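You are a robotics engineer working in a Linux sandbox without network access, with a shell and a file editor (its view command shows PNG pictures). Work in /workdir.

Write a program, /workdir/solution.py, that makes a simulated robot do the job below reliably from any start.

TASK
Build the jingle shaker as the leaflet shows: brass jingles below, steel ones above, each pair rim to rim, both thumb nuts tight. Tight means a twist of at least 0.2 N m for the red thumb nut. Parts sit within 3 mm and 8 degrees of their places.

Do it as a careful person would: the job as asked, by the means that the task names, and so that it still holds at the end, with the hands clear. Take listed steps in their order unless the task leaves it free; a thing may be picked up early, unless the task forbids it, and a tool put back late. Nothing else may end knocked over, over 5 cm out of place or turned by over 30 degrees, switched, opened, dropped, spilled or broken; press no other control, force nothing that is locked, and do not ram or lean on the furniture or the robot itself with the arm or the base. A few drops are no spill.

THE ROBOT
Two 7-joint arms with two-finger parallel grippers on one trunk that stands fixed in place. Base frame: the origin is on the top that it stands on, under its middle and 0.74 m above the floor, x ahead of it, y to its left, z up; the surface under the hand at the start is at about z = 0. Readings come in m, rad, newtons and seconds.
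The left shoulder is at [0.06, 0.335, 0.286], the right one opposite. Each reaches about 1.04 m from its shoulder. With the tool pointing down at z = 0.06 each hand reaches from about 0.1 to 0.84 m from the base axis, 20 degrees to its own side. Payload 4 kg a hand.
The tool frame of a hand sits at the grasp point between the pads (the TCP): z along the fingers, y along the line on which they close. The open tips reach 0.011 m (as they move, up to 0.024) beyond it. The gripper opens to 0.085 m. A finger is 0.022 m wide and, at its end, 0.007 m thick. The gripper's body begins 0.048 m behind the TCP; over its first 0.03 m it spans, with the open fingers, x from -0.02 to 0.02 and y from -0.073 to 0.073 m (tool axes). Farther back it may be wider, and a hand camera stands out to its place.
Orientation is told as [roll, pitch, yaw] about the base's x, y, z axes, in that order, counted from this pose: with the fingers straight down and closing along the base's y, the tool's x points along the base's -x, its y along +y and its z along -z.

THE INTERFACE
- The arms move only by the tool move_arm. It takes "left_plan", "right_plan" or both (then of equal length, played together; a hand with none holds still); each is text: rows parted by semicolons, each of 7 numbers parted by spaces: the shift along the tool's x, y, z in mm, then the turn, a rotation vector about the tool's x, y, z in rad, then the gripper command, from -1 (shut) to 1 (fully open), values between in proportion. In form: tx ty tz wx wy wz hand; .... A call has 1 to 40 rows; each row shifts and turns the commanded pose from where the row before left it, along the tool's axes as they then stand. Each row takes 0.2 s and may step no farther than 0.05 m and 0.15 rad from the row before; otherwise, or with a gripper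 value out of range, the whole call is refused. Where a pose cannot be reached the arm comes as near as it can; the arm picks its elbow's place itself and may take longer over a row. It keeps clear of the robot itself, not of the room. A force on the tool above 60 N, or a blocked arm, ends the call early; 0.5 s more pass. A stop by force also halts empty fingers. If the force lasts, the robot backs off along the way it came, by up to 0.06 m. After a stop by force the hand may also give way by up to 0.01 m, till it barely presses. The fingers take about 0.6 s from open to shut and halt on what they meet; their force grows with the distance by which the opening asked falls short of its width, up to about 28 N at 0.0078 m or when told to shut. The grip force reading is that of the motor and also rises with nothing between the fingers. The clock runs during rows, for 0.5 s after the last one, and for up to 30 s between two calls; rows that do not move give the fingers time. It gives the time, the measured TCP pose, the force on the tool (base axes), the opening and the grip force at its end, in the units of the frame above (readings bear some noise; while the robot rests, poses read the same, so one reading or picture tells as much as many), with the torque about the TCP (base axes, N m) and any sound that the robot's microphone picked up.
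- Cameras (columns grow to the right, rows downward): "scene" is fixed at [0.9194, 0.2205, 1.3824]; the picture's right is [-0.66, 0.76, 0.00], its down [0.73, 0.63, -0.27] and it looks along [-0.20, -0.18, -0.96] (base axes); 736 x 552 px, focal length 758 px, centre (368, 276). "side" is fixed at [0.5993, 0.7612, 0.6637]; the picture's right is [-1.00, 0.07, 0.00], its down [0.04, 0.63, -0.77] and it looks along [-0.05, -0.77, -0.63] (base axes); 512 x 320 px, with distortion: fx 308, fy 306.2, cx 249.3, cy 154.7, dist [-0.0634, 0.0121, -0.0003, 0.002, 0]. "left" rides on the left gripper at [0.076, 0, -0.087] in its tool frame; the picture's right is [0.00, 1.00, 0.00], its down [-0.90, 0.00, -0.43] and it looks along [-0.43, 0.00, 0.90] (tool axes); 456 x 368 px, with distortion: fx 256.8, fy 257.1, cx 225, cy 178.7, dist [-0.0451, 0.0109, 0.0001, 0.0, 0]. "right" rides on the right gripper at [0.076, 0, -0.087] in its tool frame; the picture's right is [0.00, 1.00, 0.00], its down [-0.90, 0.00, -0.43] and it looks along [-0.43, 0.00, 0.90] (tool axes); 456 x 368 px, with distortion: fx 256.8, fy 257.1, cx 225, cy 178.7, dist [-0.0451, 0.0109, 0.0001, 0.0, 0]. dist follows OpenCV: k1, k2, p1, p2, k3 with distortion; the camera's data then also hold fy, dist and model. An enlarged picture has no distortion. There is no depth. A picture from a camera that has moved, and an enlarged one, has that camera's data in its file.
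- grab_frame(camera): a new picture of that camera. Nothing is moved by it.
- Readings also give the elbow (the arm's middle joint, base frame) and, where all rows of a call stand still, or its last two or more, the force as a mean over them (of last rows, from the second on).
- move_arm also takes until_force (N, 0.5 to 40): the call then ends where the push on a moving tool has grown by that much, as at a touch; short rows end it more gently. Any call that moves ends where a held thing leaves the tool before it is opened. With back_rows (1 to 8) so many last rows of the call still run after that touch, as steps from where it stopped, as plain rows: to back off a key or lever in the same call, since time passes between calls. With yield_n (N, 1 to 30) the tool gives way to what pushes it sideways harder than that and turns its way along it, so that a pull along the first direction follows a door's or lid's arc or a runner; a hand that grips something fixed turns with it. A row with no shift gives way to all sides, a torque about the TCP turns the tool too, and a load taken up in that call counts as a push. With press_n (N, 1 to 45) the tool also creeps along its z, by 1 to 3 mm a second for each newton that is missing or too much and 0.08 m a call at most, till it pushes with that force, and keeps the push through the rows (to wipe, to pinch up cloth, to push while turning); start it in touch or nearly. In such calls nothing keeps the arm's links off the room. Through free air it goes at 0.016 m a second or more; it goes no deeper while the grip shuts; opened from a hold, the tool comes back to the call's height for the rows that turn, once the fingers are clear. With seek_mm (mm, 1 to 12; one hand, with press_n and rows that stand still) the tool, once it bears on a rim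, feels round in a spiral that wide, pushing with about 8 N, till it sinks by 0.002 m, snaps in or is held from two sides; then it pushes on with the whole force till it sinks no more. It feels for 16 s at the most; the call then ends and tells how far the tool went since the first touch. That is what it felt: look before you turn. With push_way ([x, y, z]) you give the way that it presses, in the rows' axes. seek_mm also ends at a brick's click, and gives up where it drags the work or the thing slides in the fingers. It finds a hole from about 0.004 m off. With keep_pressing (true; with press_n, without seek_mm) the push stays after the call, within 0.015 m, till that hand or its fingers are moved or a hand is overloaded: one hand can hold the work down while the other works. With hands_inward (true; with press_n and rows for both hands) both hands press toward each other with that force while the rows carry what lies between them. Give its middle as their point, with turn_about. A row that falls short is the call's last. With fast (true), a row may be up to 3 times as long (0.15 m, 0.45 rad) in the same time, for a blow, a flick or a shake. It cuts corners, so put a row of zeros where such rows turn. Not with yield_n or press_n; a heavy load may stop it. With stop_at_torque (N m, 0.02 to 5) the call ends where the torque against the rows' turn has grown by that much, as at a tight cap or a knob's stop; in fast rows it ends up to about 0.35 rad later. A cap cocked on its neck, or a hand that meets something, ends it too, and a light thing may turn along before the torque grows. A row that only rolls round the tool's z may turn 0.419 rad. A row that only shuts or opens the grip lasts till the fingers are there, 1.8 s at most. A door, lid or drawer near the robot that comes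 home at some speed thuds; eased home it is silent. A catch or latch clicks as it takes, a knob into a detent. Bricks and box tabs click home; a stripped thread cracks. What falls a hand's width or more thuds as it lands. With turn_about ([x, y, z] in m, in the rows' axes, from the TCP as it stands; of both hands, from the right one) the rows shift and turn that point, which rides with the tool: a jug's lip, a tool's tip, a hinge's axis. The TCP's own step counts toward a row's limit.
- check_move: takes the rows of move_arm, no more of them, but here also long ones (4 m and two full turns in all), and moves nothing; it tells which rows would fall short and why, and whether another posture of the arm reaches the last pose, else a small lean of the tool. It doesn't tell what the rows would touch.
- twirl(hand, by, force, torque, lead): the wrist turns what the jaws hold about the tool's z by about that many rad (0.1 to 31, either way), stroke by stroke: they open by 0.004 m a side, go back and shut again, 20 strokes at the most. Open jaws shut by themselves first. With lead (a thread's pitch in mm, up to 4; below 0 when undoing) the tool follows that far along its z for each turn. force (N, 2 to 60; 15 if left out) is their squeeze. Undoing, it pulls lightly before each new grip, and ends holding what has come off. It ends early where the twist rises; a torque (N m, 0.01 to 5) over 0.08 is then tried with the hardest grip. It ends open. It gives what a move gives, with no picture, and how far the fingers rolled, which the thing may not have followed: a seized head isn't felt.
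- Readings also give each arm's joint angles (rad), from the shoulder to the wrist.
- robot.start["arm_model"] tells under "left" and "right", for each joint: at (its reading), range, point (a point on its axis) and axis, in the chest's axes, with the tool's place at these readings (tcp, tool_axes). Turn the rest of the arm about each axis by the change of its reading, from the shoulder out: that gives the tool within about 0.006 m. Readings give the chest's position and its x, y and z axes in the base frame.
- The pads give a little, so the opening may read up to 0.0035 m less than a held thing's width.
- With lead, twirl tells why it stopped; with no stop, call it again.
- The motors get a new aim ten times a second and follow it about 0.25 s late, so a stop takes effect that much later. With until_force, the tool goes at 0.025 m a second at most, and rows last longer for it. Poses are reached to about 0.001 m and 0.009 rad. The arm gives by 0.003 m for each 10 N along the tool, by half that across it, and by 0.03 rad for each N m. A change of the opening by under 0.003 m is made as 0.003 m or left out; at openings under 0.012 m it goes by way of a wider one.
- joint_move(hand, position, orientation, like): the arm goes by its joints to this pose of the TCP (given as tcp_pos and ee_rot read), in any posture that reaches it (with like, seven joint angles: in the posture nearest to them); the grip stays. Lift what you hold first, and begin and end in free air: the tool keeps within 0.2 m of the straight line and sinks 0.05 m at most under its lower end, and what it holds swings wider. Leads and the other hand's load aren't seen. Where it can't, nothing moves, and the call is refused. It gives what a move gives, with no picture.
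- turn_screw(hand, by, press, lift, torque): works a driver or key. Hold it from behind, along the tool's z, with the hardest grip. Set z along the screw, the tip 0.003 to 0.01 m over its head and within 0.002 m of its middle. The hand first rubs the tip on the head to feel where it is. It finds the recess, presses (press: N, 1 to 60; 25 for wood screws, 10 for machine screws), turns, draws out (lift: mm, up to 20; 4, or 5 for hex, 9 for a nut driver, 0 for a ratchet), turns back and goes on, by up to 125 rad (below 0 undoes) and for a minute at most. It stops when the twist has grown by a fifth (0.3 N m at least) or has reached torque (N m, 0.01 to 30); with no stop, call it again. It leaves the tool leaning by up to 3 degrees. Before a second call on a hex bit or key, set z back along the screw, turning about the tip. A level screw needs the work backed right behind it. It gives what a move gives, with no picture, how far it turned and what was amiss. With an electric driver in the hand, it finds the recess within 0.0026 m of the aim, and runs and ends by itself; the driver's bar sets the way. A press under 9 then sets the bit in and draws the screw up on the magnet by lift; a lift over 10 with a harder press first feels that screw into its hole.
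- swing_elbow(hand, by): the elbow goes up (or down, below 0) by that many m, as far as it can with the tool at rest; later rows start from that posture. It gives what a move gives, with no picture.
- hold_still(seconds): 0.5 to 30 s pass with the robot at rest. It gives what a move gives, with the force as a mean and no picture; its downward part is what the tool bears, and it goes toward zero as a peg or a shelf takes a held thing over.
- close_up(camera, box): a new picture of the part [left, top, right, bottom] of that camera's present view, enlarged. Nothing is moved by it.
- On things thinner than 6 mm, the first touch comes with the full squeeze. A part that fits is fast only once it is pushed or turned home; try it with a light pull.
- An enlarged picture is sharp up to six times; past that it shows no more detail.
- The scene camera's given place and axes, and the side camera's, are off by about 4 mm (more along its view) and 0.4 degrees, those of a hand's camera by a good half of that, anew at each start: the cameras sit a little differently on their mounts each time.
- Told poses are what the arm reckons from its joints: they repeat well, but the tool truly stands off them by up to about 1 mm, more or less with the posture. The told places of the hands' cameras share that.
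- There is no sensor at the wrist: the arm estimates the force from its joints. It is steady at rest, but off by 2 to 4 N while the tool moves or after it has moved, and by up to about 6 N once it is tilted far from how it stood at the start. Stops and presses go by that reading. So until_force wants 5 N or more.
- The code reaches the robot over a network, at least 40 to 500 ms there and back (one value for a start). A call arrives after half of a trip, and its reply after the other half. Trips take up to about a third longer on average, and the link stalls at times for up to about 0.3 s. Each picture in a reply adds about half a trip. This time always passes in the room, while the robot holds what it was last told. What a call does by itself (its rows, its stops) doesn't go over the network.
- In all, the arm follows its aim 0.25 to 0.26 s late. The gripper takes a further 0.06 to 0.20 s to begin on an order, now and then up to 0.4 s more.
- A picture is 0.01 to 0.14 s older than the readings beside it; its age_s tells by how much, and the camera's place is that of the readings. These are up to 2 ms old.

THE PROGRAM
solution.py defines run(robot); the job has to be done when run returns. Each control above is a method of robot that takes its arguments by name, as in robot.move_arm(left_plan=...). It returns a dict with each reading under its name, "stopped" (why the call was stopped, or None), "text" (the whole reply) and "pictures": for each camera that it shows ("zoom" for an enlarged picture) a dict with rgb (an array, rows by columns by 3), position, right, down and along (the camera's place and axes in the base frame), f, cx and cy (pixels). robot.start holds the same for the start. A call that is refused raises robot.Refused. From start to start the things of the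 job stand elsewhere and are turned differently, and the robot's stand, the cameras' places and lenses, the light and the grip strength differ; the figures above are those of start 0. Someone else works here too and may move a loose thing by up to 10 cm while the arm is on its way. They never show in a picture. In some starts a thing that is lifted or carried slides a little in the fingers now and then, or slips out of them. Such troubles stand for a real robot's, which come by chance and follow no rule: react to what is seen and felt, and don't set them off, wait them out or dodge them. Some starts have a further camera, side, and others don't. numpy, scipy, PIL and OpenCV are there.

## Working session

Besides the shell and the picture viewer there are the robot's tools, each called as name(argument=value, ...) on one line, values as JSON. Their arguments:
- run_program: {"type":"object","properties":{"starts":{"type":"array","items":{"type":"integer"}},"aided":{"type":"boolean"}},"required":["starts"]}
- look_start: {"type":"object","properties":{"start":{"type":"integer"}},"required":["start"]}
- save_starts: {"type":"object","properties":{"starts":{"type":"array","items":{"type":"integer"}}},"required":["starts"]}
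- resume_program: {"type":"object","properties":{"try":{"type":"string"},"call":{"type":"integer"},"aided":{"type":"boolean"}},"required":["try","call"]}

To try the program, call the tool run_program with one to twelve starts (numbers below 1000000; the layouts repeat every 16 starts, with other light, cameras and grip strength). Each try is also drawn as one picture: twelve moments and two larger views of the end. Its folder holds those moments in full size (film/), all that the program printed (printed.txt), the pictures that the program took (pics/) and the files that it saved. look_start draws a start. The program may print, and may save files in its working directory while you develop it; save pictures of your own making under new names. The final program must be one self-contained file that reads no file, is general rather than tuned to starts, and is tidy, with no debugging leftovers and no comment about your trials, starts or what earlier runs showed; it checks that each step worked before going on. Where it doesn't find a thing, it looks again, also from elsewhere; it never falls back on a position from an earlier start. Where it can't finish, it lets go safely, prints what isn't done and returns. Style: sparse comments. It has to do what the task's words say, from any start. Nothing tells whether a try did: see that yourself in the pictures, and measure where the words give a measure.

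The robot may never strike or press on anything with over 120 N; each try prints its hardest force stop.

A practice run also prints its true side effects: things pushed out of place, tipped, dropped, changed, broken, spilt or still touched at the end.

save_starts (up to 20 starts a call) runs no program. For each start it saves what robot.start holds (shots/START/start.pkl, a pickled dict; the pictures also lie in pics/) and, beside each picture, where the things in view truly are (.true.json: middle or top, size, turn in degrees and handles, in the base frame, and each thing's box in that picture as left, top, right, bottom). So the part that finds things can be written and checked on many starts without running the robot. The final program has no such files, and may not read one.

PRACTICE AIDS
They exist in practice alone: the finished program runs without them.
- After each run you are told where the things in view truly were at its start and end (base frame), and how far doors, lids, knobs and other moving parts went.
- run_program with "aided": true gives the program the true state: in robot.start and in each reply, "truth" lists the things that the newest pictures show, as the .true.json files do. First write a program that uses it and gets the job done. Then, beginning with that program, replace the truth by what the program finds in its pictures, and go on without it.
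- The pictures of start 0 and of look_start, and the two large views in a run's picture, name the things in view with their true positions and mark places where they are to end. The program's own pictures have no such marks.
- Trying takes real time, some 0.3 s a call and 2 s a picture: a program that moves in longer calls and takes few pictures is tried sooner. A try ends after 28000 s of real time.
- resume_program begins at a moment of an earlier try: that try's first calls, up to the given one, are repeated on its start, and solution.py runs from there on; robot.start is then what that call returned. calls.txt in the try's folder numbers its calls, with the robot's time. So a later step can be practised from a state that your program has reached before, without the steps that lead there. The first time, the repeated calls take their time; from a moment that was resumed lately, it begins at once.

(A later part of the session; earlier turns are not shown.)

View /tmp/m0.png

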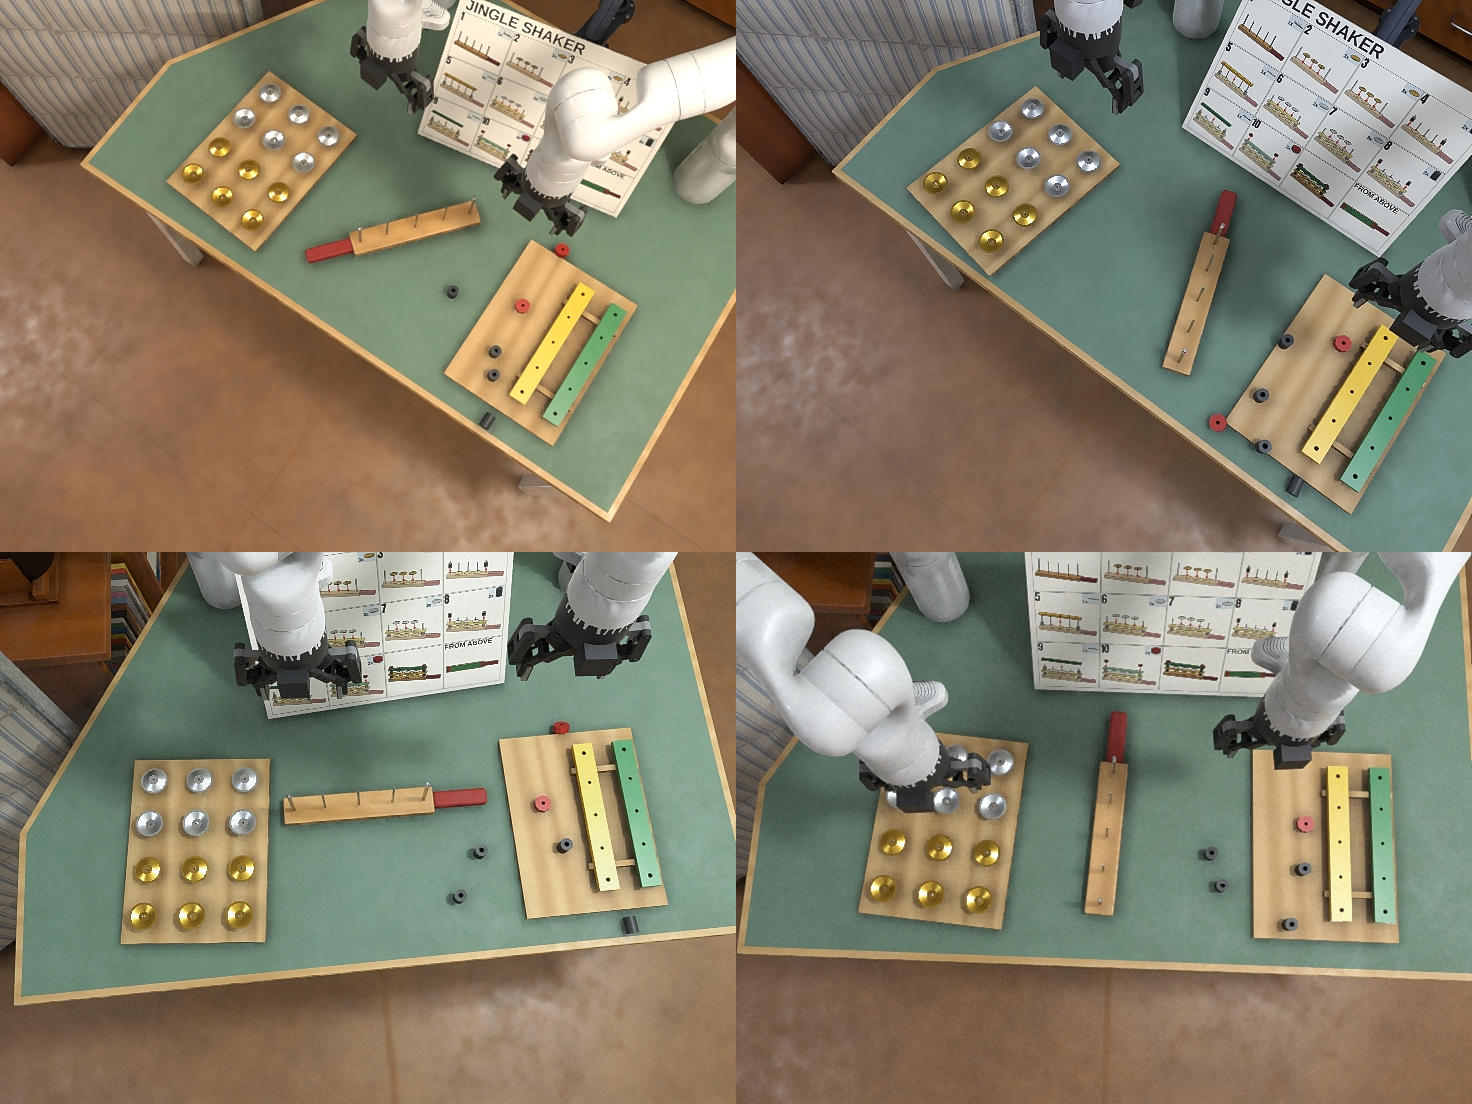

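View /tmp/m1.png

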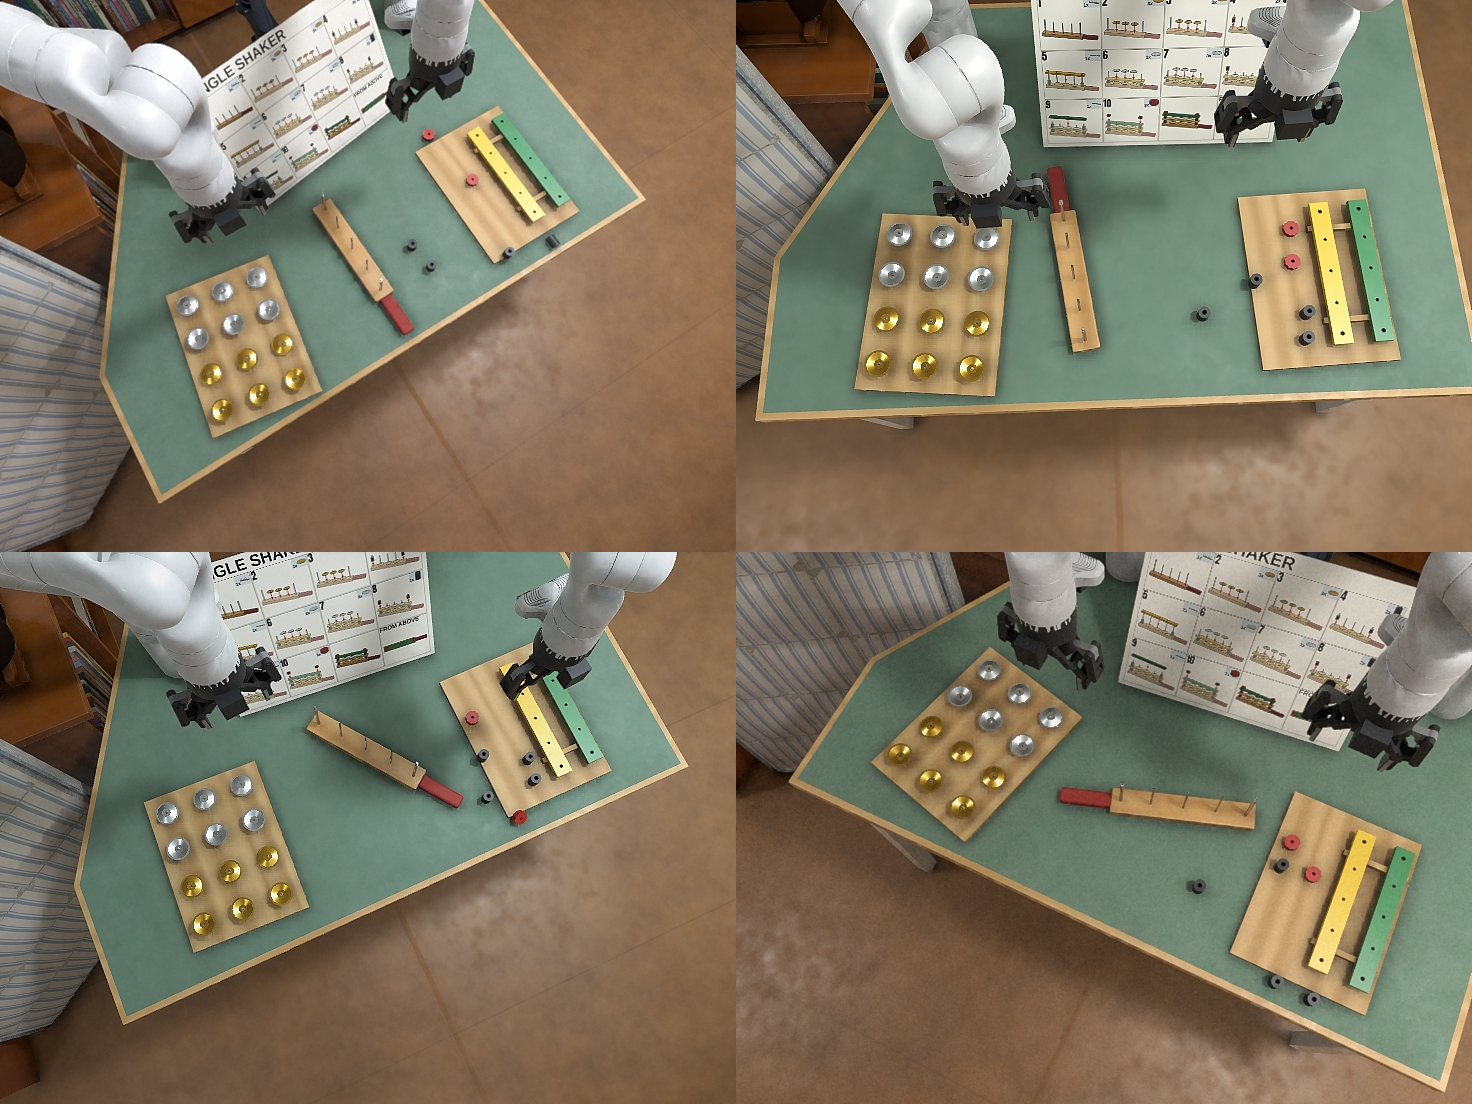

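View /tmp/m2.png

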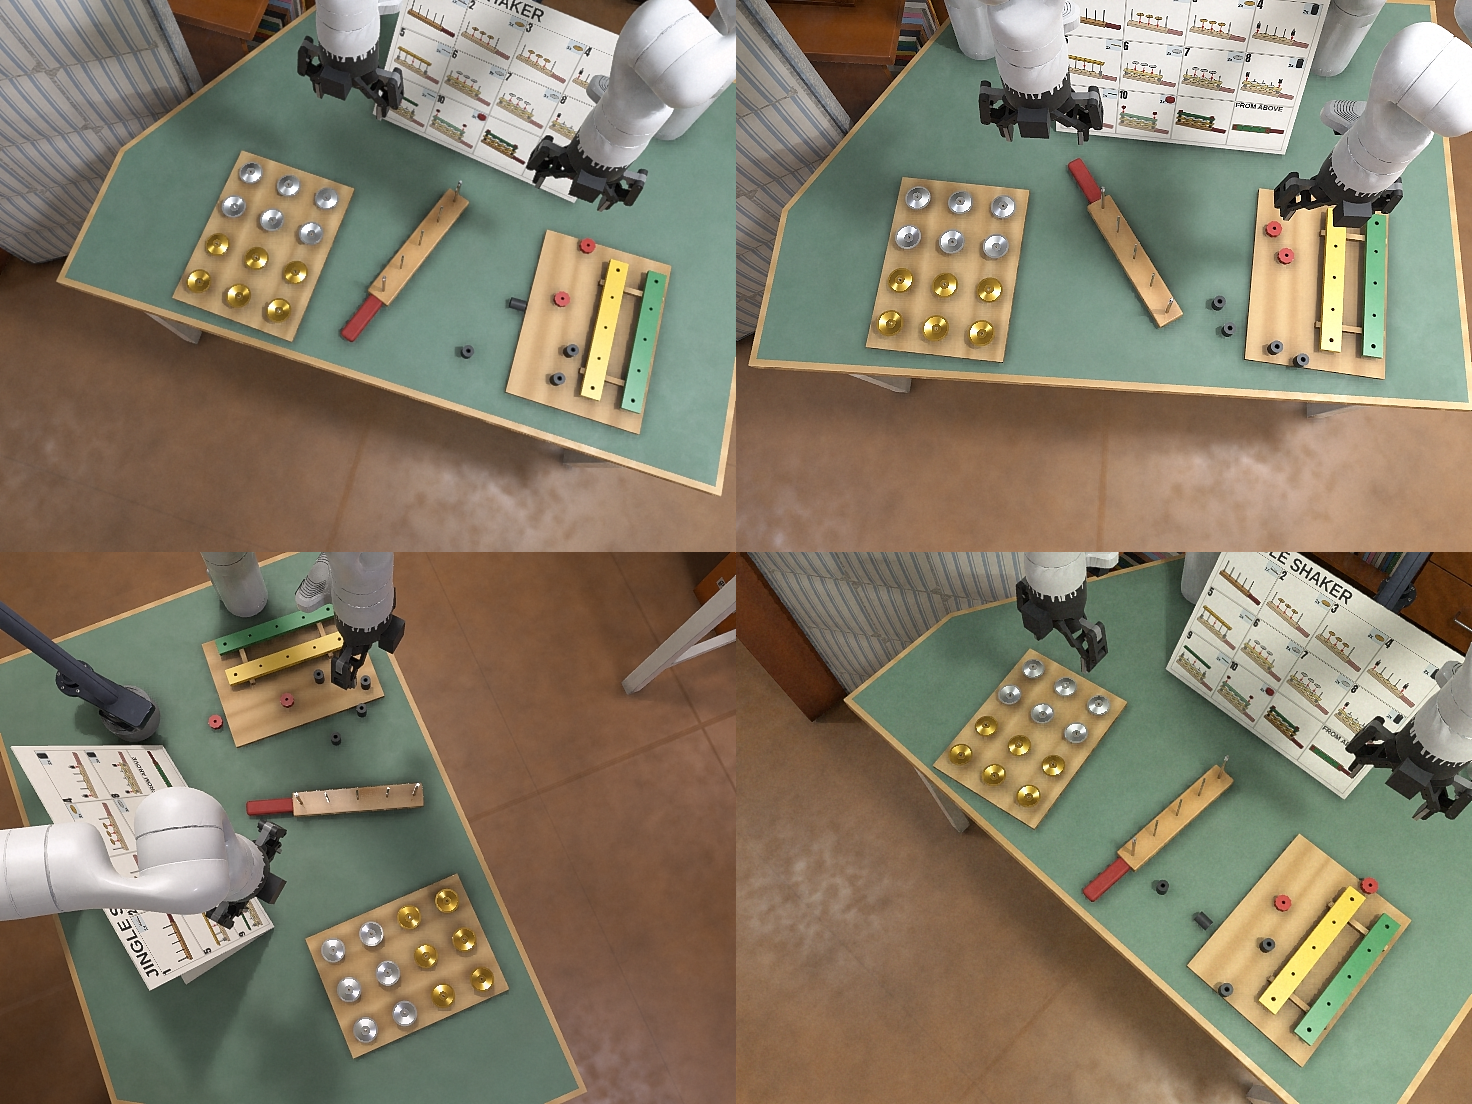

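View /tmp/m3.png

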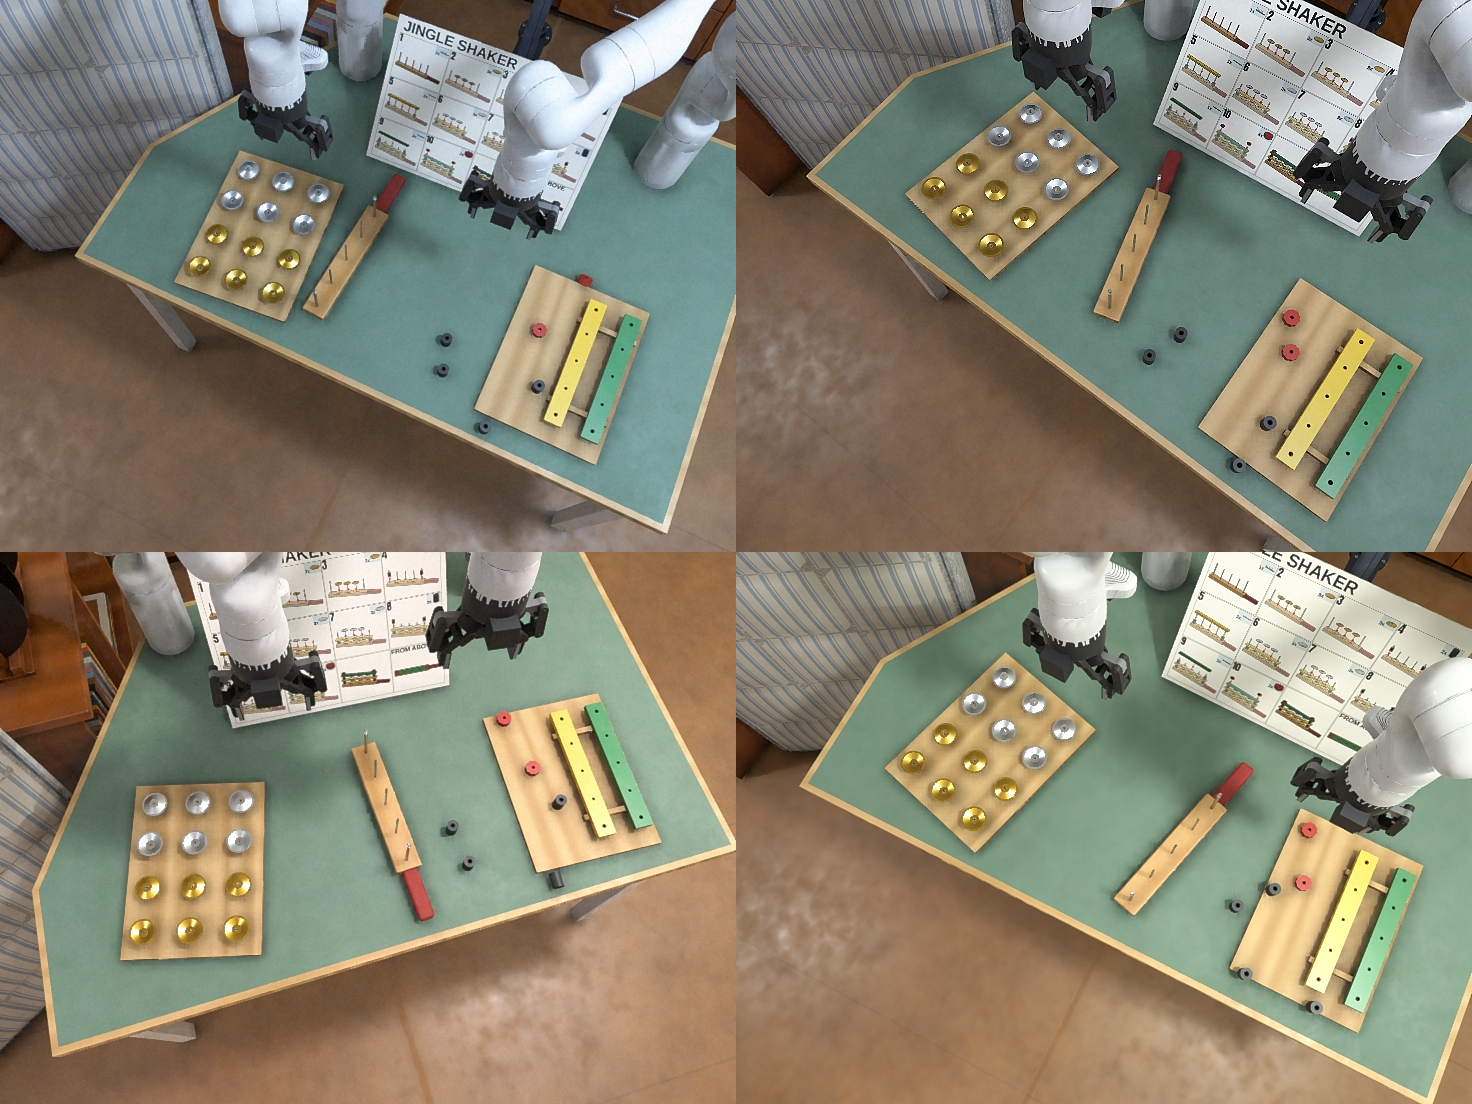

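```bash
cd /workdir; python3 -c "
import json,glob
for s in range(16):
    T={}
    for f in glob.glob(f'shots/{s}/pics/*.true.json'):
        for t in json.load(open(f))['things']:
            T[(t['name'],tuple(t['centre']))]=t
    print('---',s)
    for k,t in sorted(T.items()):
        if 'jingle' in k[0]: continue
        print('  ',t['name'],t['centre'],t['size'],t['yaw'],t['tilt'],t['foot_top_z'], {a:b for a,b in t.items() if a not in ('name','centre','size','yaw','tilt','foot_top_z','box')})
    J=[(k[0][0],k[1],t['tilt']) for k,t in sorted(T.items()) if 'jingle' in k[0]]
    print('  ',J)
"
```

```text
--- 0
   shaker frame [0.533, -0.049, 0.051] [0.34, 0.046, 0.101] -34.0 0 [0.0, 0.101] {}
   shaker spacer [0.548, 0.11, 0.013] [0.02, 0.02, 0.026] 4.0 0 [0.0, 0.026] {}
   shaker spacer [0.622, 0.264, 0.022] [0.02, 0.02, 0.026] -173.0 0 [0.009, 0.035] {}
   yellow shaker rail [0.506, 0.308, 0.026] [0.25, 0.032, 0.01] -173.0 0 [0.021, 0.031] {}
   [('b', (0.614, -0.269, 0.021), 180), ('b', (0.617, -0.345, 0.021), 180), ('b', (0.62, -0.421, 0.021), 180), ('b', (0.69, -0.266, 0.025), 0), ('b', (0.693, -0.342, 0.025), 0), ('b', (0.696, -0.418, 0.025), 0), ('s', (0.462, -0.275, 0.021), 180), ('s', (0.465, -0.351, 0.021), 180), ('s', (0.468, -0.427, 0.021), 180), ('s', (0.538, -0.272, 0.025), 0), ('s', (0.541, -0.348, 0.025), 0), ('s', (0.544, -0.424, 0.025), 0)]
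--- 1
   shaker frame [0.494, -0.003, 0.051] [0.34, 0.046, 0.101] -160.0 0 [0.0, 0.101] {}
   shaker spacer [0.604, 0.183, 0.022] [0.02, 0.02, 0.026] 101.0 0 [0.009, 0.035] {}
   shaker spacer [0.667, 0.229, 0.022] [0.02, 0.02, 0.026] 72.0 0 [0.009, 0.035] {}
   yellow shaker rail [0.512, 0.291, 0.026] [0.25, 0.032, 0.01] -179.0 0 [0.021, 0.031] {}
   [('b', (0.574, -0.465, 0.021), 180), ('b', (0.585, -0.39, 0.021), 180), ('b', (0.596, -0.315, 0.021), 180), ('b', (0.649, -0.476, 0.025), 0), ('b', (0.66, -0.401, 0.025), 0), ('b', (0.671, -0.326, 0.025), 0), ('s', (0.424, -0.444, 0.021), 180), ('s', (0.434, -0.369, 0.021), 180), ('s', (0.445, -0.293, 0.021), 180), ('s', (0.499, -0.455, 0.025), 0), ('s', (0.51, -0.379, 0.025), 0), ('s', (0.521, -0.304, 0.025), 0)]
--- 2
   shaker frame [0.488, -0.049, 0.051] [0.34, 0.046, 0.101] 93.0 0 [0.0, 0.101] {}
   shaker spacer [0.648, 0.065, 0.013] [0.02, 0.02, 0.026] 114.0 0 [0.0, 0.026] {}
   shaker spacer [0.7, 0.336, 0.01] [0.02, 0.02, 0.026] 97.0 90 [-0.002, 0.022] {}
   yellow shaker rail [0.521, 0.293, 0.026] [0.25, 0.032, 0.01] -176.0 0 [0.021, 0.031] {}
   [('b', (0.593, -0.438, 0.021), 180), ('b', (0.594, -0.362, 0.021), 180), ('b', (0.594, -0.286, 0.021), 180), ('b', (0.669, -0.439, 0.025), 0), ('b', (0.67, -0.363, 0.025), 0), ('b', (0.67, -0.287, 0.025), 0), ('s', (0.441, -0.436, 0.021), 180), ('s', (0.442, -0.36, 0.021), 180), ('s', (0.442, -0.284, 0.021), 180), ('s', (0.517, -0.437, 0.025), 0), ('s', (0.518, -0.361, 0.025), 0), ('s', (0.518, -0.285, 0.025), 0)]
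--- 3
   shaker frame [0.456, -0.059, 0.051] [0.34, 0.046, 0.101] 171.0 0 [0.0, 0.101] {}
   shaker spacer [0.588, 0.114, 0.013] [0.02, 0.02, 0.026] -113.0 0 [0.0, 0.026] {}
   shaker spacer [0.655, 0.215, 0.022] [0.02, 0.02, 0.026] -39.0 0 [0.009, 0.035] {}
   yellow shaker rail [0.529, 0.305, 0.026] [0.25, 0.032, 0.01] 175.0 0 [0.021, 0.031] {}
   [('b', (0.494, -0.409, 0.021), 180), ('b', (0.506, -0.334, 0.021), 180), ('b', (0.519, -0.259, 0.021), 180), ('b', (0.569, -0.421, 0.025), 0), ('b', (0.581, -0.346, 0.025), 0), ('b', (0.594, -0.271, 0.025), 0), ('s', (0.344, -0.384, 0.021), 180), ('s', (0.356, -0.309, 0.021), 180), ('s', (0.369, -0.234, 0.021), 180), ('s', (0.419, -0.396, 0.025), 0), ('s', (0.431, -0.321, 0.025), 0), ('s', (0.444, -0.246, 0.025), 0)]
--- 4
   shaker frame [0.56, -0.084, 0.051] [0.34, 0.046, 0.101] 3.0 0 [0.0, 0.101] {}
   shaker spacer [0.634, 0.039, 0.013] [0.02, 0.02, 0.026] 140.0 0 [0.0, 0.026] {}
   shaker spacer [0.695, 0.193, 0.022] [0.02, 0.02, 0.026] 97.0 0 [0.009, 0.035] {}
   yellow shaker rail [0.541, 0.29, 0.026] [0.25, 0.032, 0.01] -179.0 0 [0.021, 0.031] {}
   [('b', (0.598, -0.461, 0.021), 180), ('b', (0.608, -0.386, 0.021), 180), ('b', (0.618, -0.311, 0.021), 180), ('b', (0.673, -0.472, 0.025), 0), ('b', (0.683, -0.396, 0.025), 0), ('b', (0.694, -0.321, 0.025), 0), ('s', (0.447, -0.441, 0.021), 180), ('s', (0.458, -0.365, 0.021), 180), ('s', (0.468, -0.29, 0.021), 180), ('s', (0.523, -0.451, 0.025), 0), ('s', (0.533, -0.376, 0.025), 0), ('s', (0.543, -0.3, 0.025), 0)]
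--- 5
   shaker frame [0.477, -0.148, 0.051] [0.34, 0.046, 0.101] -175.0 0 [0.0, 0.101] {}
   shaker spacer [0.555, 0.161, 0.022] [0.02, 0.02, 0.026] -62.0 0 [0.009, 0.035] {}
   shaker spacer [0.66, 0.231, 0.022] [0.02, 0.02, 0.026] 179.0 0 [0.009, 0.035] {}
   yellow shaker rail [0.55, 0.289, 0.026] [0.25, 0.032, 0.01] 179.0 0 [0.021, 0.031] {}
   [('b', (0.566, -0.46, 0.021), 180), ('b', (0.576, -0.385, 0.021), 180), ('b', (0.587, -0.31, 0.021), 180), ('b', (0.641, -0.471, 0.025), 0), ('b', (0.651, -0.395, 0.025), 0), ('b', (0.662, -0.32, 0.025), 0), ('s', (0.415, -0.439, 0.021), 180), ('s', (0.426, -0.364, 0.021), 180), ('s', (0.436, -0.289, 0.021), 180), ('s', (0.49, -0.45, 0.025), 0), ('s', (0.501, -0.374, 0.025), 0), ('s', (0.511, -0.299, 0.025), 0)]
--- 6
   shaker frame [0.458, -0.062, 0.051] [0.34, 0.046, 0.101] 32.0 0 [0.0, 0.101] {}
   shaker spacer [0.617, 0.078, 0.013] [0.02, 0.02, 0.026] -168.0 0 [0.0, 0.026] {}
   shaker spacer [0.631, 0.174, 0.022] [0.02, 0.02, 0.026] 176.0 0 [0.009, 0.035] {}
   yellow shaker rail [0.525, 0.238, 0.026] [0.25, 0.032, 0.01] 176.0 0 [0.021, 0.031] {}
   [('b', (0.506, -0.503, 0.021), 180), ('b', (0.514, -0.427, 0.021), 180), ('b', (0.522, -0.351, 0.021), 180), ('b', (0.581, -0.511, 0.025), 0), ('b', (0.59, -0.435, 0.025), 0), ('b', (0.598, -0.36, 0.025), 0), ('s', (0.355, -0.486, 0.021), 180), ('s', (0.363, -0.41, 0.021), 180), ('s', (0.371, -0.335, 0.021), 180), ('s', (0.43, -0.494, 0.025), 0), ('s', (0.438, -0.419, 0.025), 0), ('s', (0.447, -0.343, 0.025), 0)]
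--- 7
   shaker frame [0.504, -0.055, 0.051] [0.34, 0.046, 0.101] -70.0 0 [0.0, 0.101] {}
   shaker spacer [0.509, 0.177, 0.022] [0.02, 0.02, 0.026] 103.0 0 [0.009, 0.035] {}
   shaker spacer [0.687, 0.243, 0.013] [0.02, 0.02, 0.026] 45.0 0 [0.0, 0.026] {}
   yellow shaker rail [0.517, 0.287, 0.026] [0.25, 0.032, 0.01] -178.0 0 [0.021, 0.031] {}
   [('b', (0.556, -0.48, 0.021), 180), ('b', (0.572, -0.405, 0.021), 180), ('b', (0.589, -0.331, 0.021), 180), ('b', (0.63, -0.496, 0.025), 0), ('b', (0.647, -0.422, 0.025), 0), ('b', (0.663, -0.348, 0.025), 0), ('s', (0.407, -0.446, 0.021), 180), ('s', (0.424, -0.372, 0.021), 180), ('s', (0.441, -0.298, 0.021), 180), ('s', (0.482, -0.463, 0.025), 0), ('s', (0.498, -0.389, 0.025), 0), ('s', (0.515, -0.314, 0.025), 0)]
--- 8
   shaker frame [0.534, -0.028, 0.051] [0.34, 0.046, 0.101] -15.0 0 [0.0, 0.101] {}
   shaker spacer [0.526, 0.184, 0.01] [0.02, 0.02, 0.026] -174.0 90 [-0.002, 0.022] {}
   shaker spacer [0.628, 0.286, 0.022] [0.02, 0.02, 0.026] -175.0 0 [0.009, 0.035] {}
   yellow shaker rail [0.514, 0.334, 0.026] [0.25, 0.032, 0.01] -175.0 0 [0.021, 0.031] {}
   [('b', (0.624, -0.201, 0.021), 180), ('b', (0.627, -0.277, 0.021), 180), ('b', (0.63, -0.353, 0.021), 180), ('b', (0.7, -0.198, 0.025), 0), ('b', (0.703, -0.274, 0.025), 0), ('b', (0.706, -0.35, 0.025), 0), ('s', (0.472, -0.207, 0.021), 180), ('s', (0.475, -0.283, 0.021), 180), ('s', (0.478, -0.359, 0.021), 180), ('s', (0.548, -0.204, 0.025), 0), ('s', (0.551, -0.28, 0.025), 0), ('s', (0.554, -0.356, 0.025), 0)]
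--- 9
   shaker frame [0.456, -0.044, 0.051] [0.34, 0.046, 0.101] -147.0 0 [0.0, 0.101] {}
   shaker spacer [0.564, 0.126, 0.013] [0.02, 0.02, 0.026] -1.0 0 [0.0, 0.026] {}
   shaker spacer [0.656, 0.258, 0.022] [0.02, 0.02, 0.026] 121.0 0 [0.009, 0.035] {}
   yellow shaker rail [0.513, 0.317, 0.026] [0.25, 0.032, 0.01] 175.0 0 [0.021, 0.031] {}
   [('b', (0.555, -0.412, 0.021), 180), ('b', (0.559, -0.336, 0.021), 180), ('b', (0.563, -0.26, 0.021), 180), ('b', (0.631, -0.416, 0.025), 0), ('b', (0.635, -0.341, 0.025), 0), ('b', (0.639, -0.265, 0.025), 0), ('s', (0.403, -0.404, 0.021), 180), ('s', (0.407, -0.328, 0.021), 180), ('s', (0.412, -0.252, 0.021), 180), ('s', (0.479, -0.408, 0.025), 0), ('s', (0.483, -0.332, 0.025), 0), ('s', (0.488, -0.256, 0.025), 0)]
--- 10
   shaker frame [0.434, 0.04, 0.051] [0.34, 0.046, 0.101] -147.0 0 [0.0, 0.101] {}
   shaker spacer [0.372, 0.276, 0.022] [0.02, 0.02, 0.026] 89.0 0 [0.009, 0.035] {}
   shaker spacer [0.391, 0.225, 0.013] [0.02, 0.02, 0.026] 28.0 0 [0.0, 0.026] {}
   yellow shaker rail [0.213, 0.247, 0.026] [0.25, 0.032, 0.01] -131.0 0 [0.021, 0.031] {}
   [('b', (0.662, -0.085, 0.021), 180), ('b', (0.709, -0.026, 0.025), 0), ('b', (0.722, -0.133, 0.021), 180), ('b', (0.769, -0.073, 0.025), 0), ('b', (0.781, -0.18, 0.021), 180), ('b', (0.828, -0.12, 0.025), 0), ('s', (0.568, -0.205, 0.021), 180), ('s', (0.615, -0.145, 0.025), 0), ('s', (0.628, -0.252, 0.021), 180), ('s', (0.675, -0.192, 0.025), 0), ('s', (0.687, -0.299, 0.021), 180), ('s', (0.734, -0.239, 0.025), 0)]
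--- 11
   shaker frame [0.553, -0.064, 0.051] [0.34, 0.046, 0.101] -7.0 0 [0.0, 0.101] {}
   shaker spacer [0.628, 0.003, 0.013] [0.02, 0.02, 0.026] -98.0 0 [0.0, 0.026] {}
   shaker spacer [0.699, 0.184, 0.022] [0.02, 0.02, 0.026] -72.0 0 [0.009, 0.035] {}
   yellow shaker rail [0.556, 0.253, 0.026] [0.25, 0.032, 0.01] 177.0 0 [0.021, 0.031] {}
   [('b', (0.575, -0.29, 0.021), 180), ('b', (0.584, -0.366, 0.021), 180), ('b', (0.593, -0.441, 0.021), 180), ('b', (0.651, -0.281, 0.025), 0), ('b', (0.66, -0.357, 0.025), 0), ('b', (0.669, -0.432, 0.025), 0), ('s', (0.424, -0.308, 0.021), 180), ('s', (0.433, -0.384, 0.021), 180), ('s', (0.442, -0.459, 0.021), 180), ('s', (0.5, -0.299, 0.025), 0), ('s', (0.509, -0.375, 0.025), 0), ('s', (0.518, -0.45, 0.025), 0)]
--- 12
   shaker frame [0.457, -0.162, 0.051] [0.34, 0.046, 0.101] 173.0 0 [0.0, 0.101] {}
   shaker spacer [0.63, 0.082, 0.013] [0.02, 0.02, 0.026] 132.0 0 [0.0, 0.026] {}
   shaker spacer [0.698, 0.187, 0.013] [0.02, 0.02, 0.026] -171.0 0 [0.0, 0.026] {}
   yellow shaker rail [0.523, 0.297, 0.026] [0.25, 0.032, 0.01] 178.0 0 [0.021, 0.031] {}
   [('b', (0.544, -0.269, 0.021), 180), ('b', (0.548, -0.345, 0.021), 180), ('b', (0.552, -0.421, 0.021), 180), ('b', (0.62, -0.265, 0.025), 0), ('b', (0.624, -0.341, 0.025), 0), ('b', (0.628, -0.417, 0.025), 0), ('s', (0.392, -0.277, 0.021), 180), ('s', (0.396, -0.353, 0.021), 180), ('s', (0.4, -0.428, 0.021), 180), ('s', (0.468, -0.273, 0.025), 0), ('s', (0.472, -0.349, 0.025), 0), ('s', (0.476, -0.425, 0.025), 0)]
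--- 13
   shaker frame [0.47, -0.11, 0.051] [0.34, 0.046, 0.101] -167.0 0 [0.0, 0.101] {}
   shaker spacer [0.632, 0.233, 0.022] [0.02, 0.02, 0.026] 137.0 0 [0.009, 0.035] {}
   shaker spacer [0.649, 0.025, 0.013] [0.02, 0.02, 0.026] 116.0 0 [0.0, 0.026] {}
   yellow shaker rail [0.545, 0.286, 0.026] [0.25, 0.032, 0.01] 178.0 0 [0.021, 0.031] {}
   [('b', (0.546, -0.437, 0.021), 180), ('b', (0.559, -0.362, 0.021), 180), ('b', (0.573, -0.288, 0.021), 180), ('b', (0.621, -0.45, 0.025), 0), ('b', (0.634, -0.376, 0.025), 0), ('b', (0.647, -0.301, 0.025), 0), ('s', (0.397, -0.411, 0.021), 180), ('s', (0.41, -0.336, 0.021), 180), ('s', (0.423, -0.261, 0.021), 180), ('s', (0.471, -0.424, 0.025), 0), ('s', (0.485, -0.349, 0.025), 0), ('s', (0.498, -0.274, 0.025), 0)]
--- 14
   shaker frame [0.539, 0.029, 0.051] [0.34, 0.046, 0.101] 9.0 0 [0.0, 0.101] {}
   shaker spacer [0.625, 0.145, 0.013] [0.02, 0.02, 0.026] 23.0 0 [0.0, 0.026] {}
   shaker spacer [0.678, 0.286, 0.01] [0.02, 0.02, 0.026] -88.0 90 [-0.004, 0.024] {}
   yellow shaker rail [0.495, 0.379, 0.026] [0.25, 0.032, 0.01] -176.0 0 [0.021, 0.031] {}
   [('b', (0.577, -0.398, 0.021), 180), ('b', (0.587, -0.323, 0.021), 180), ('b', (0.597, -0.248, 0.021), 180), ('b', (0.653, -0.408, 0.025), 0), ('b', (0.663, -0.333, 0.025), 0), ('b', (0.673, -0.258, 0.025), 0), ('s', (0.427, -0.378, 0.021), 180), ('s', (0.437, -0.303, 0.021), 180), ('s', (0.447, -0.228, 0.021), 180), ('s', (0.502, -0.388, 0.025), 0), ('s', (0.512, -0.313, 0.025), 0), ('s', (0.522, -0.238, 0.025), 0)]
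--- 15
   shaker frame [0.512, -0.043, 0.051] [0.34, 0.046, 0.101] 168.0 0 [0.0, 0.101] {}
   shaker spacer [0.583, 0.086, 0.013] [0.02, 0.02, 0.026] 72.0 0 [0.0, 0.026] {}
   shaker spacer [0.677, 0.147, 0.022] [0.02, 0.02, 0.026] 5.0 0 [0.009, 0.035] {}
   yellow shaker rail [0.519, 0.249, 0.026] [0.25, 0.032, 0.01] -177.0 0 [0.021, 0.031] {}
   [('b', (0.565, -0.51, 0.021), 180), ('b', (0.582, -0.436, 0.021), 180), ('b', (0.599, -0.361, 0.021), 180), ('b', (0.639, -0.527, 0.025), 0), ('b', (0.656, -0.453, 0.025), 0), ('b', (0.673, -0.378, 0.025), 0), ('s', (0.417, -0.476, 0.021), 180), ('s', (0.434, -0.402, 0.021), 180), ('s', (0.451, -0.328, 0.021), 180), ('s', (0.491, -0.493, 0.025), 0), ('s', (0.508, -0.419, 0.025), 0), ('s', (0.525, -0.344, 0.025), 0)]
```

```bash
cd /workdir; cat > solution.py <<'EOF'
import numpy as np, json
def run(robot):
    print(json.dumps(robot.start.get('truth'), default=str)[:6000])
    print([m for m in dir(robot) if not m.startswith('_')])
    r = robot.move_arm(left_plan=";".join(["0 45 0 0 0 0 1"]*7), right_plan=";".join(["0 -45 0 0 0 0 1"]*5+["0 0 0 0 0 0 1"]*2))
    print(r['text']); print(r.keys()); print(r['pictures'].keys())
    r = robot.grab_frame(camera='scene')
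    print(r['text']); print(r.keys())
    for box in ([410,0,710,225],[430,0,560,100],[540,30,690,140],[415,70,545,170],[520,110,660,220],[290,170,490,290],[440,230,660,450],[160,60,360,260]):
        r = robot.close_up(camera='scene', box=box)
        print(r['text'], {k:(v.shape if k=='rgb' else v) for k,v in r['pictures']['zoom'].items()})
    for box in ([200,120,320,190],[200,190,350,290],[300,110,440,220],[190,80,290,140]):
        r = robot.close_up(camera='side', box=box)
EOF
```

```text
(no output)
```

run_program(starts=[0], aided=true)

```text
start 0: the program ran to its end; ended at 6 s after 14 calls; force stops 0; side effects: none; picture: runs/002_start0/film.png
truly, at the start (base frame, m): shaker frame middle [0.533, -0.049, 0.051], turned -34.0 degrees; brass jingle middle [0.696, -0.418, 0.025], turned -178.0 degrees; brass jingle middle [0.693, -0.342, 0.025], turned -178.0 degrees; brass jingle middle [0.69, -0.266, 0.025], turned -178.0 degrees; brass jingle middle [0.62, -0.421, 0.021], turned -178.0 degrees; brass jingle middle [0.617, -0.345, 0.021], turned -178.0 degrees; brass jingle middle [0.614, -0.269, 0.021], turned -178.0 degrees; shaker spacer middle [0.548, 0.11, 0.013], turned 4.0 degrees; shaker spacer middle [0.622, 0.264, 0.022], turned -173.0 degrees; yellow shaker rail middle [0.506, 0.308, 0.026], turned -173.0 degrees; steel jingle middle [0.544, -0.424, 0.025], turned -178.0 degrees; steel jingle middle [0.541, -0.348, 0.025], turned -178.0 degrees; steel jingle middle [0.538, -0.272, 0.025], turned -178.0 degrees; steel jingle middle [0.468, -0.427, 0.021], turned -178.0 degrees; steel jingle middle [0.465, -0.351, 0.021], turned -178.0 degrees; steel jingle middle [0.462, -0.275, 0.021], turned -178.0 degrees
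truly, at the end (base frame, m): shaker frame middle [0.533, -0.049, 0.051], turned -34.0 degrees; brass jingle middle [0.696, -0.418, 0.025], turned -178.0 degrees; brass jingle middle [0.693, -0.342, 0.025], turned -178.0 degrees; brass jingle middle [0.69, -0.266, 0.025], turned -178.0 degrees; brass jingle middle [0.62, -0.421, 0.021], turned -178.0 degrees; brass jingle middle [0.617, -0.345, 0.021], turned -178.0 degrees; brass jingle middle [0.614, -0.269, 0.021], turned -178.0 degrees; shaker spacer middle [0.548, 0.11, 0.013], turned 4.0 degrees; shaker spacer middle [0.622, 0.264, 0.022], turned -173.0 degrees; yellow shaker rail middle [0.506, 0.308, 0.026], turned -173.0 degrees; steel jingle middle [0.544, -0.424, 0.025], turned -178.0 degrees; steel jingle middle [0.541, -0.348, 0.025], turned -178.0 degrees; steel jingle middle [0.538, -0.272, 0.025], turned -178.0 degrees; steel jingle middle [0.468, -0.427, 0.021], turned -178.0 degrees; steel jingle middle [0.465, -0.351, 0.021], turned -178.0 degrees; steel jingle middle [0.462, -0.275, 0.021], turned -178.0 degrees
[])
taken
dict_keys(['stopped', 'text', 'taken', 'truth', 'pictures'])
2.45 times; it has an f, cx and cy of its own {'position': array([0.9194, 0.2205, 1.3824]), 'right': array([-0.6555,  0.7552,  0.    ]), 'down': array([ 0.7271,  0.6311, -0.2703]), 'along': array([-0.2041, -0.1771, -0.9628]), 'f': 1860.4, 'cx': -103.0, 'cy': 677.1, 'age_s': 0.076, 'rgb': (552, 736, 3)}
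5.52 times; it has an f, cx and cy of its own {'position': array([0.9194, 0.2205, 1.3824]), 'right': array([-0.6555,  0.7552,  0.    ]), 'down': array([ 0.7271,  0.6311, -0.2703]), 'along': array([-0.2041, -0.1771, -0.9628]), 'f': 4185.8, 'cx': -333.0, 'cy': 1523.5, 'age_s': 0.05, 'rgb': (552, 736, 3)}
4.91 times; it has an f, cx and cy of its own {'position': array([0.9194, 0.2205, 1.3824]), 'right': array([-0.6555,  0.7552,  0.    ]), 'down': array([ 0.7271,  0.6311, -0.2703]), 'along': array([-0.2041, -0.1771, -0.9628]), 'f': 3720.7, 'cx': -843.9, 'cy': 1213.2, 'age_s': 0.1, 'rgb': (552, 736, 3)}
5.52 times; it has an f, cx and cy of its own {'position': array([0.9194, 0.2205, 1.3824]), 'right': array([-0.6555,  0.7552,  0.    ]), 'down': array([ 0.7271,  0.6311, -0.2703]), 'along': array([-0.2041, -0.1771, -0.9628]), 'f': 4185.8, 'cx': -250.2, 'cy': 1137.1, 'age_s': 0.054, 'rgb': (552, 736, 3)}
5.02 times; it has an f, cx and cy of its own {'position': array([0.9194, 0.2205, 1.3824]), 'right': array([-0.6555,  0.7552,  0.    ]), 'down': array([ 0.7271,  0.6311, -0.2703]), 'along': array([-0.2041, -0.1771, -0.9628]), 'f': 3805.3, 'cx': -746.0, 'cy': 833.0, 'age_s': 0.095, 'rgb': (552, 736, 3)}
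3.68 times; it has an f, cx and cy of its own {'position': array([0.9194, 0.2205, 1.3824]), 'right': array([-0.6555,  0.7552,  0.    ]), 'down': array([ 0.7271,  0.6311, -0.2703]), 'along': array([-0.2041, -0.1771, -0.9628]), 'f': 2790.6, 'cx': 287.0, 'cy': 445.3, 'age_s': 0.059, 'rgb': (552, 736, 3)}
2.51 times; it has an f, cx and cy of its own {'position': array([0.9194, 0.2205, 1.3824]), 'right': array([-0.6555,  0.7552,  0.    ]), 'down': array([ 0.7271,  0.6311, -0.2703]), 'along': array([-0.2041, -0.1771, -0.9628]), 'f': 1902.7, 'cx': -88.7, 'cy': 115.4, 'age_s': 0.089, 'rgb': (552, 736, 3)}
2.76 times; it has an f, cx and cy of its own {'position': array([0.9194, 0.2205, 1.3824]), 'right': array([-0.6555,  0.7552,  0.    ]), 'down': array([ 0.7271,  0.6311, -0.2703]), 'along': array([-0.2041, -0.1771, -0.9628]), 'f': 2092.9, 'cx': 666.1, 'cy': 596.2, 'age_s': 0.053, 'rgb': (552, 736, 3)}
```

```bash
cd /workdir; ls runs runs/002_start0 runs/002_start0/*/; head -c 9000 runs/002_start0/printed.txt | tail -c 6000; cat runs/002_start0/calls.txt
```

```text
runs:
002_start0

runs/002_start0:
calls.txt
film
film.png
pics
printed.txt
solution.py

runs/002_start0/film/:
00_0s.png
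01_0s.png
02_0s.png
03_3s.png
04_3s.png
05_3s.png
06_3s.png
07_3s.png
08_3s.png
09_6s.png
10_6s.png
11_6s.png

runs/002_start0/pics/:
000_left.json
000_left.png
000_right.json
000_right.png
000_scene.json
000_scene.png
000_side.json
000_side.png
002_scene.json
002_scene.png
003_zoom.json
003_zoom.png
004_zoom.json
004_zoom.png
005_zoom.json
005_zoom.png
006_zoom.json
006_zoom.png
007_zoom.json
007_zoom.png
008_zoom.json
008_zoom.png
009_zoom.json
009_zoom.png
010_zoom.json
010_zoom.png
011_zoom.json
011_zoom.png
012_zoom.json
012_zoom.png
013_zoom.json
013_zoom.png
014_zoom.json
014_zoom.png
0.025], "size": [0.044, 0.044, 0.006], "yaw": -178.0, "tilt": 0, "foot_top_z": [0.022, 0.028]}, {"name": "brass jingle", "centre": [0.693, -0.342, 0.025], "size": [0.044, 0.044, 0.006], "yaw": -178.0, "tilt": 0, "foot_top_z": [0.022, 0.028]}, {"name": "brass jingle", "centre": [0.69, -0.266, 0.025], "size": [0.044, 0.044, 0.006], "yaw": -178.0, "tilt": 0, "foot_top_z": [0.022, 0.028]}, {"name": "brass jingle", "centre": [0.62, -0.421, 0.021], "size": [0.044, 0.044, 0.006], "yaw": -178.0, "tilt": 180, "foot_top_z": [0.019, 0.024]}, {"name": "brass jingle", "centre": [0.617, -0.345, 0.021], "size": [0.044, 0.044, 0.006], "yaw": -178.0, "tilt": 180, "foot_top_z": [0.019, 0.024]}, {"name": "brass jingle", "centre": [0.614, -0.269, 0.021], "size": [0.044, 0.044, 0.006], "yaw": -178.0, "tilt": 180, "foot_top_z": [0.019, 0.024]}, {"name": "shaker spacer", "centre": [0.548, 0.11, 0.013], "size": [0.02, 0.02, 0.026], "yaw": 4.0, "tilt": 0, "foot_top_z": [0.0, 0.026]}, {"name": "shaker spacer", "centre": [0.622, 0.264, 0.022], "size": [0.02, 0.02, 0.026], "yaw": -173.0, "tilt": 0, "foot_top_z": [0.009, 0.035]}, {"name": "yellow shaker rail", "centre": [0.506, 0.308, 0.026], "size": [0.25, 0.032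, 0.01], "yaw": -173.0, "tilt": 0, "foot_top_z": [0.021, 0.031]}, {"name": "steel jingle", "centre": [0.544, -0.424, 0.025], "size": [0.044, 0.044, 0.006], "yaw": -178.0, "tilt": 0, "foot_top_z": [0.022, 0.028]}, {"name": "steel jingle", "centre": [0.541, -0.348, 0.025], "size": [0.044, 0.044, 0.006], "yaw": -178.0, "tilt": 0, "foot_top_z": [0.022, 0.028]}, {"name": "steel jingle", "centre": [0.538, -0.272, 0.025], "size": [0.044, 0.044, 0.006], "yaw": -178.0, "tilt": 0, "foot_top_z": [0.022, 0.028]}, {"name": "steel jingle", "centre": [0.468, -0.427, 0.021], "size": [0.044, 0.044, 0.006], "yaw": -178.0, "tilt": 180, "foot_top_z": [0.019, 0.024]}, {"name": "steel jingle", "centre": [0.465, -0.351, 0.021], "size": [0.044, 0.044, 0.006], "yaw": -178.0, "tilt": 180, "foot_top_z": [0.019, 0.024]}, {"name": "steel jingle", "centre": [0.462, -0.275, 0.021], "size": [0.044, 0.044, 0.006], "yaw": -178.0, "tilt": 180, "foot_top_z": [0.019, 0.024]}]
['Refused', 'start']
t: 3.0
left_tcp_pos: [0.4373, 0.4561, 0.2806]
left_ee_rot: [0.0, 0.0, 0.002]
left_contact_force: [-0.2, 1.8, 1.7]
left_wrist_torque: [-0.24, -0.04, 0.07]
left_width: 0.0851
left_grip_force: 0.1
left_joint angles: [-1.077, 0.438, -1.091, 1.641, 0.4, 1.309, 3.06]
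left_elbow: [0.1339, 0.4869, 0.6691]
right_tcp_pos: [0.4364, -0.371, 0.3144]
right_ee_rot: [0.002, 0.0, 0.002]
right_contact_force: [2.1, 0.6, 0.6]
right_wrist_torque: [-0.19, 0.36, -0.11]
right_width: 0.0851
right_grip_force: 0.0
right_joint angles: [-0.723, 0.255, -0.778, 1.62, 0.182, 1.342, 3.063]
right_elbow: [0.132, -0.4031, 0.694]
left joints allow a turn about the tool's z of: [0.698, -6.283]
right joints allow a turn about the tool's z of: [6.283, 0.0]
chest position: [0.0, -0.0001, 0.2859]
chest axes: [[1.0, 0.0, 0.0], [0.0, 1.0, 0.0], [0.0, 0.0, 1.0]]
dict_keys(['stopped', 'text', 't', 'left_tcp_pos', 'left_ee_rot', 'left_contact_force', 'left_wrist_torque', 'left_width', 'left_grip_force', 'left_joint angles', 'left_elbow', 'right_tcp_pos', 'right_ee_rot', 'right_contact_force', 'right_wrist_torque', 'right_width', 'right_grip_force', 'right_joint angles', 'right_elbow', "left joints allow a turn about the tool's z of", "right joints allow a turn about the tool's z of", 'chest position', 'chest axes', 'truth', 'pictures'])
dict_keys([])
taken
dict_keys(['stopped', 'text', 'taken', 'truth', 'pictures'])
2.45 times; it has an f, cx and cy of its own {'position': array([0.9194, 0.2205, 1.3824]), 'right': array([-0.6555,  0.7552,  0.    ]), 'down': array([ 0.7271,  0.6311, -0.2703]), 'along': array([-0.2041, -0.1771, -0.9628]), 'f': 1860.4, 'cx': -103.0, 'cy': 677.1, 'age_s': 0.076, 'rgb': (552, 736, 3)}
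5.52 times; it has an f, cx and cy of its own {'position': array([0.9194, 0.2205, 1.3824]), 'right': array([-0.6555,  0.7552,  0.    ]), 'down': array([ 0.7271,  0.6311, -0.2703]), 'along': array([-0.2041, -0.1771, -0.9628]), 'f': 4185.8, 'cx': -333.0, 'cy': 1523.5, 'age_s': 0.05, 'rgb': (552, 736, 3)}
4.91 times; it has an f, cx and cy of its own {'position': array([0.9194, 0.2205, 1.3824]), 'right': array([-0.6555,  0.7552,  0.    ]), 'down': array([ 0.7271,  0.6311, -0.2703]), 'along': array([-0.2041, -0.1771, -0.9628]), 'f': 3720.7, 'cx': -843.9, 'cy': 1213.2, 'age_s': 0.1, 'rgb': (552, 736, 3)}
5.52 times; it has an f, cx and cy of its own {'position': array([0.9194, 0.2205, 1.3824]), 'right': array([-0.6555,  0.7552,  0.    ]), 'down': array([ 0.7271,  0.6311, -0.2703]), 'along': array([-0.2041, -0.1771, -0.9628]), 'f': 4185.8, 'cx': -250.2, 'cy': 1137.1, 'age_s': 0.054, 'rgb': (552, 736, 3)}
5.02 times; it has an f, cx and cy of its own {'position': array([0.9194, 0.2205, 1.3824]), 'right': array([-0.6555,  0.7552,  0.    ]), 'down': array([ 0.7271,  0.6311, -0.2703]), 'along': array([-0.2041, -0.1771, -0.9628]), 'f': 3805.3, 'cx': -746.0, 'cy': 833.0, 'age_s': 0.095, 'rgb': (552, 736, 3)}
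3.68 times; it has an f, cx and cy of its own {'position': array([0.9194, 0.2205, 1.3824]), 'right': array([-0.6555,  0.7552,  0.    ]), 'down': array([ 0.7271,  0.6311, -0.2703]), 'along': array([-0.2041, -0.1771, -0.9628]), 'f': 2790.6, 'cx': 287.0, 'cy': 445.3, 'age_s': 0.059, 'rgb': (552, 736, 3)}
2.51 times; it has an f, cx and cy of its own {'position': array([0.9194, 0.2205, 1.3824]), 'right': array([-0.6555,  0.7552,  0.    ]), 'down': array([ 0.7271,  0.6311, -0.2703]), 'along': array([-0.2041, -0.1771, -0.9628]), 'f': 1902.7, 'cx': -88.7, 'cy': 115.4, 'age_s': 0.089, 'rgb': (552, 736, 3)}
2.76 times; it has an f, cx and cy of its own {'position': array([0.9194, 0.2205, 1.3824]), 'right': array([-0.6555,  0.7552,  0.    ]), 'down': array([ 0.7271,  0.6311, -0.2703]), 'along': array([-0.2041, -0.1771, -0.9628]), 'f': 2092.9, 'cx': 666.1, 'cy': 596.2, 'age_s': 0.053, 'rgb': (552, 736, 3)}
1 3.0 s move_arm
2 3.2 s grab_frame
3 3.4 s close_up
4 3.7 s close_up
5 3.9 s close_up
6 4.1 s close_up
7 4.4 s close_up
8 4.6 s close_up
9 4.8 s close_up
10 5.1 s close_up
11 5.3 s close_up
12 5.5 s close_up
13 5.8 s close_up
14 6.0 s close_up
```

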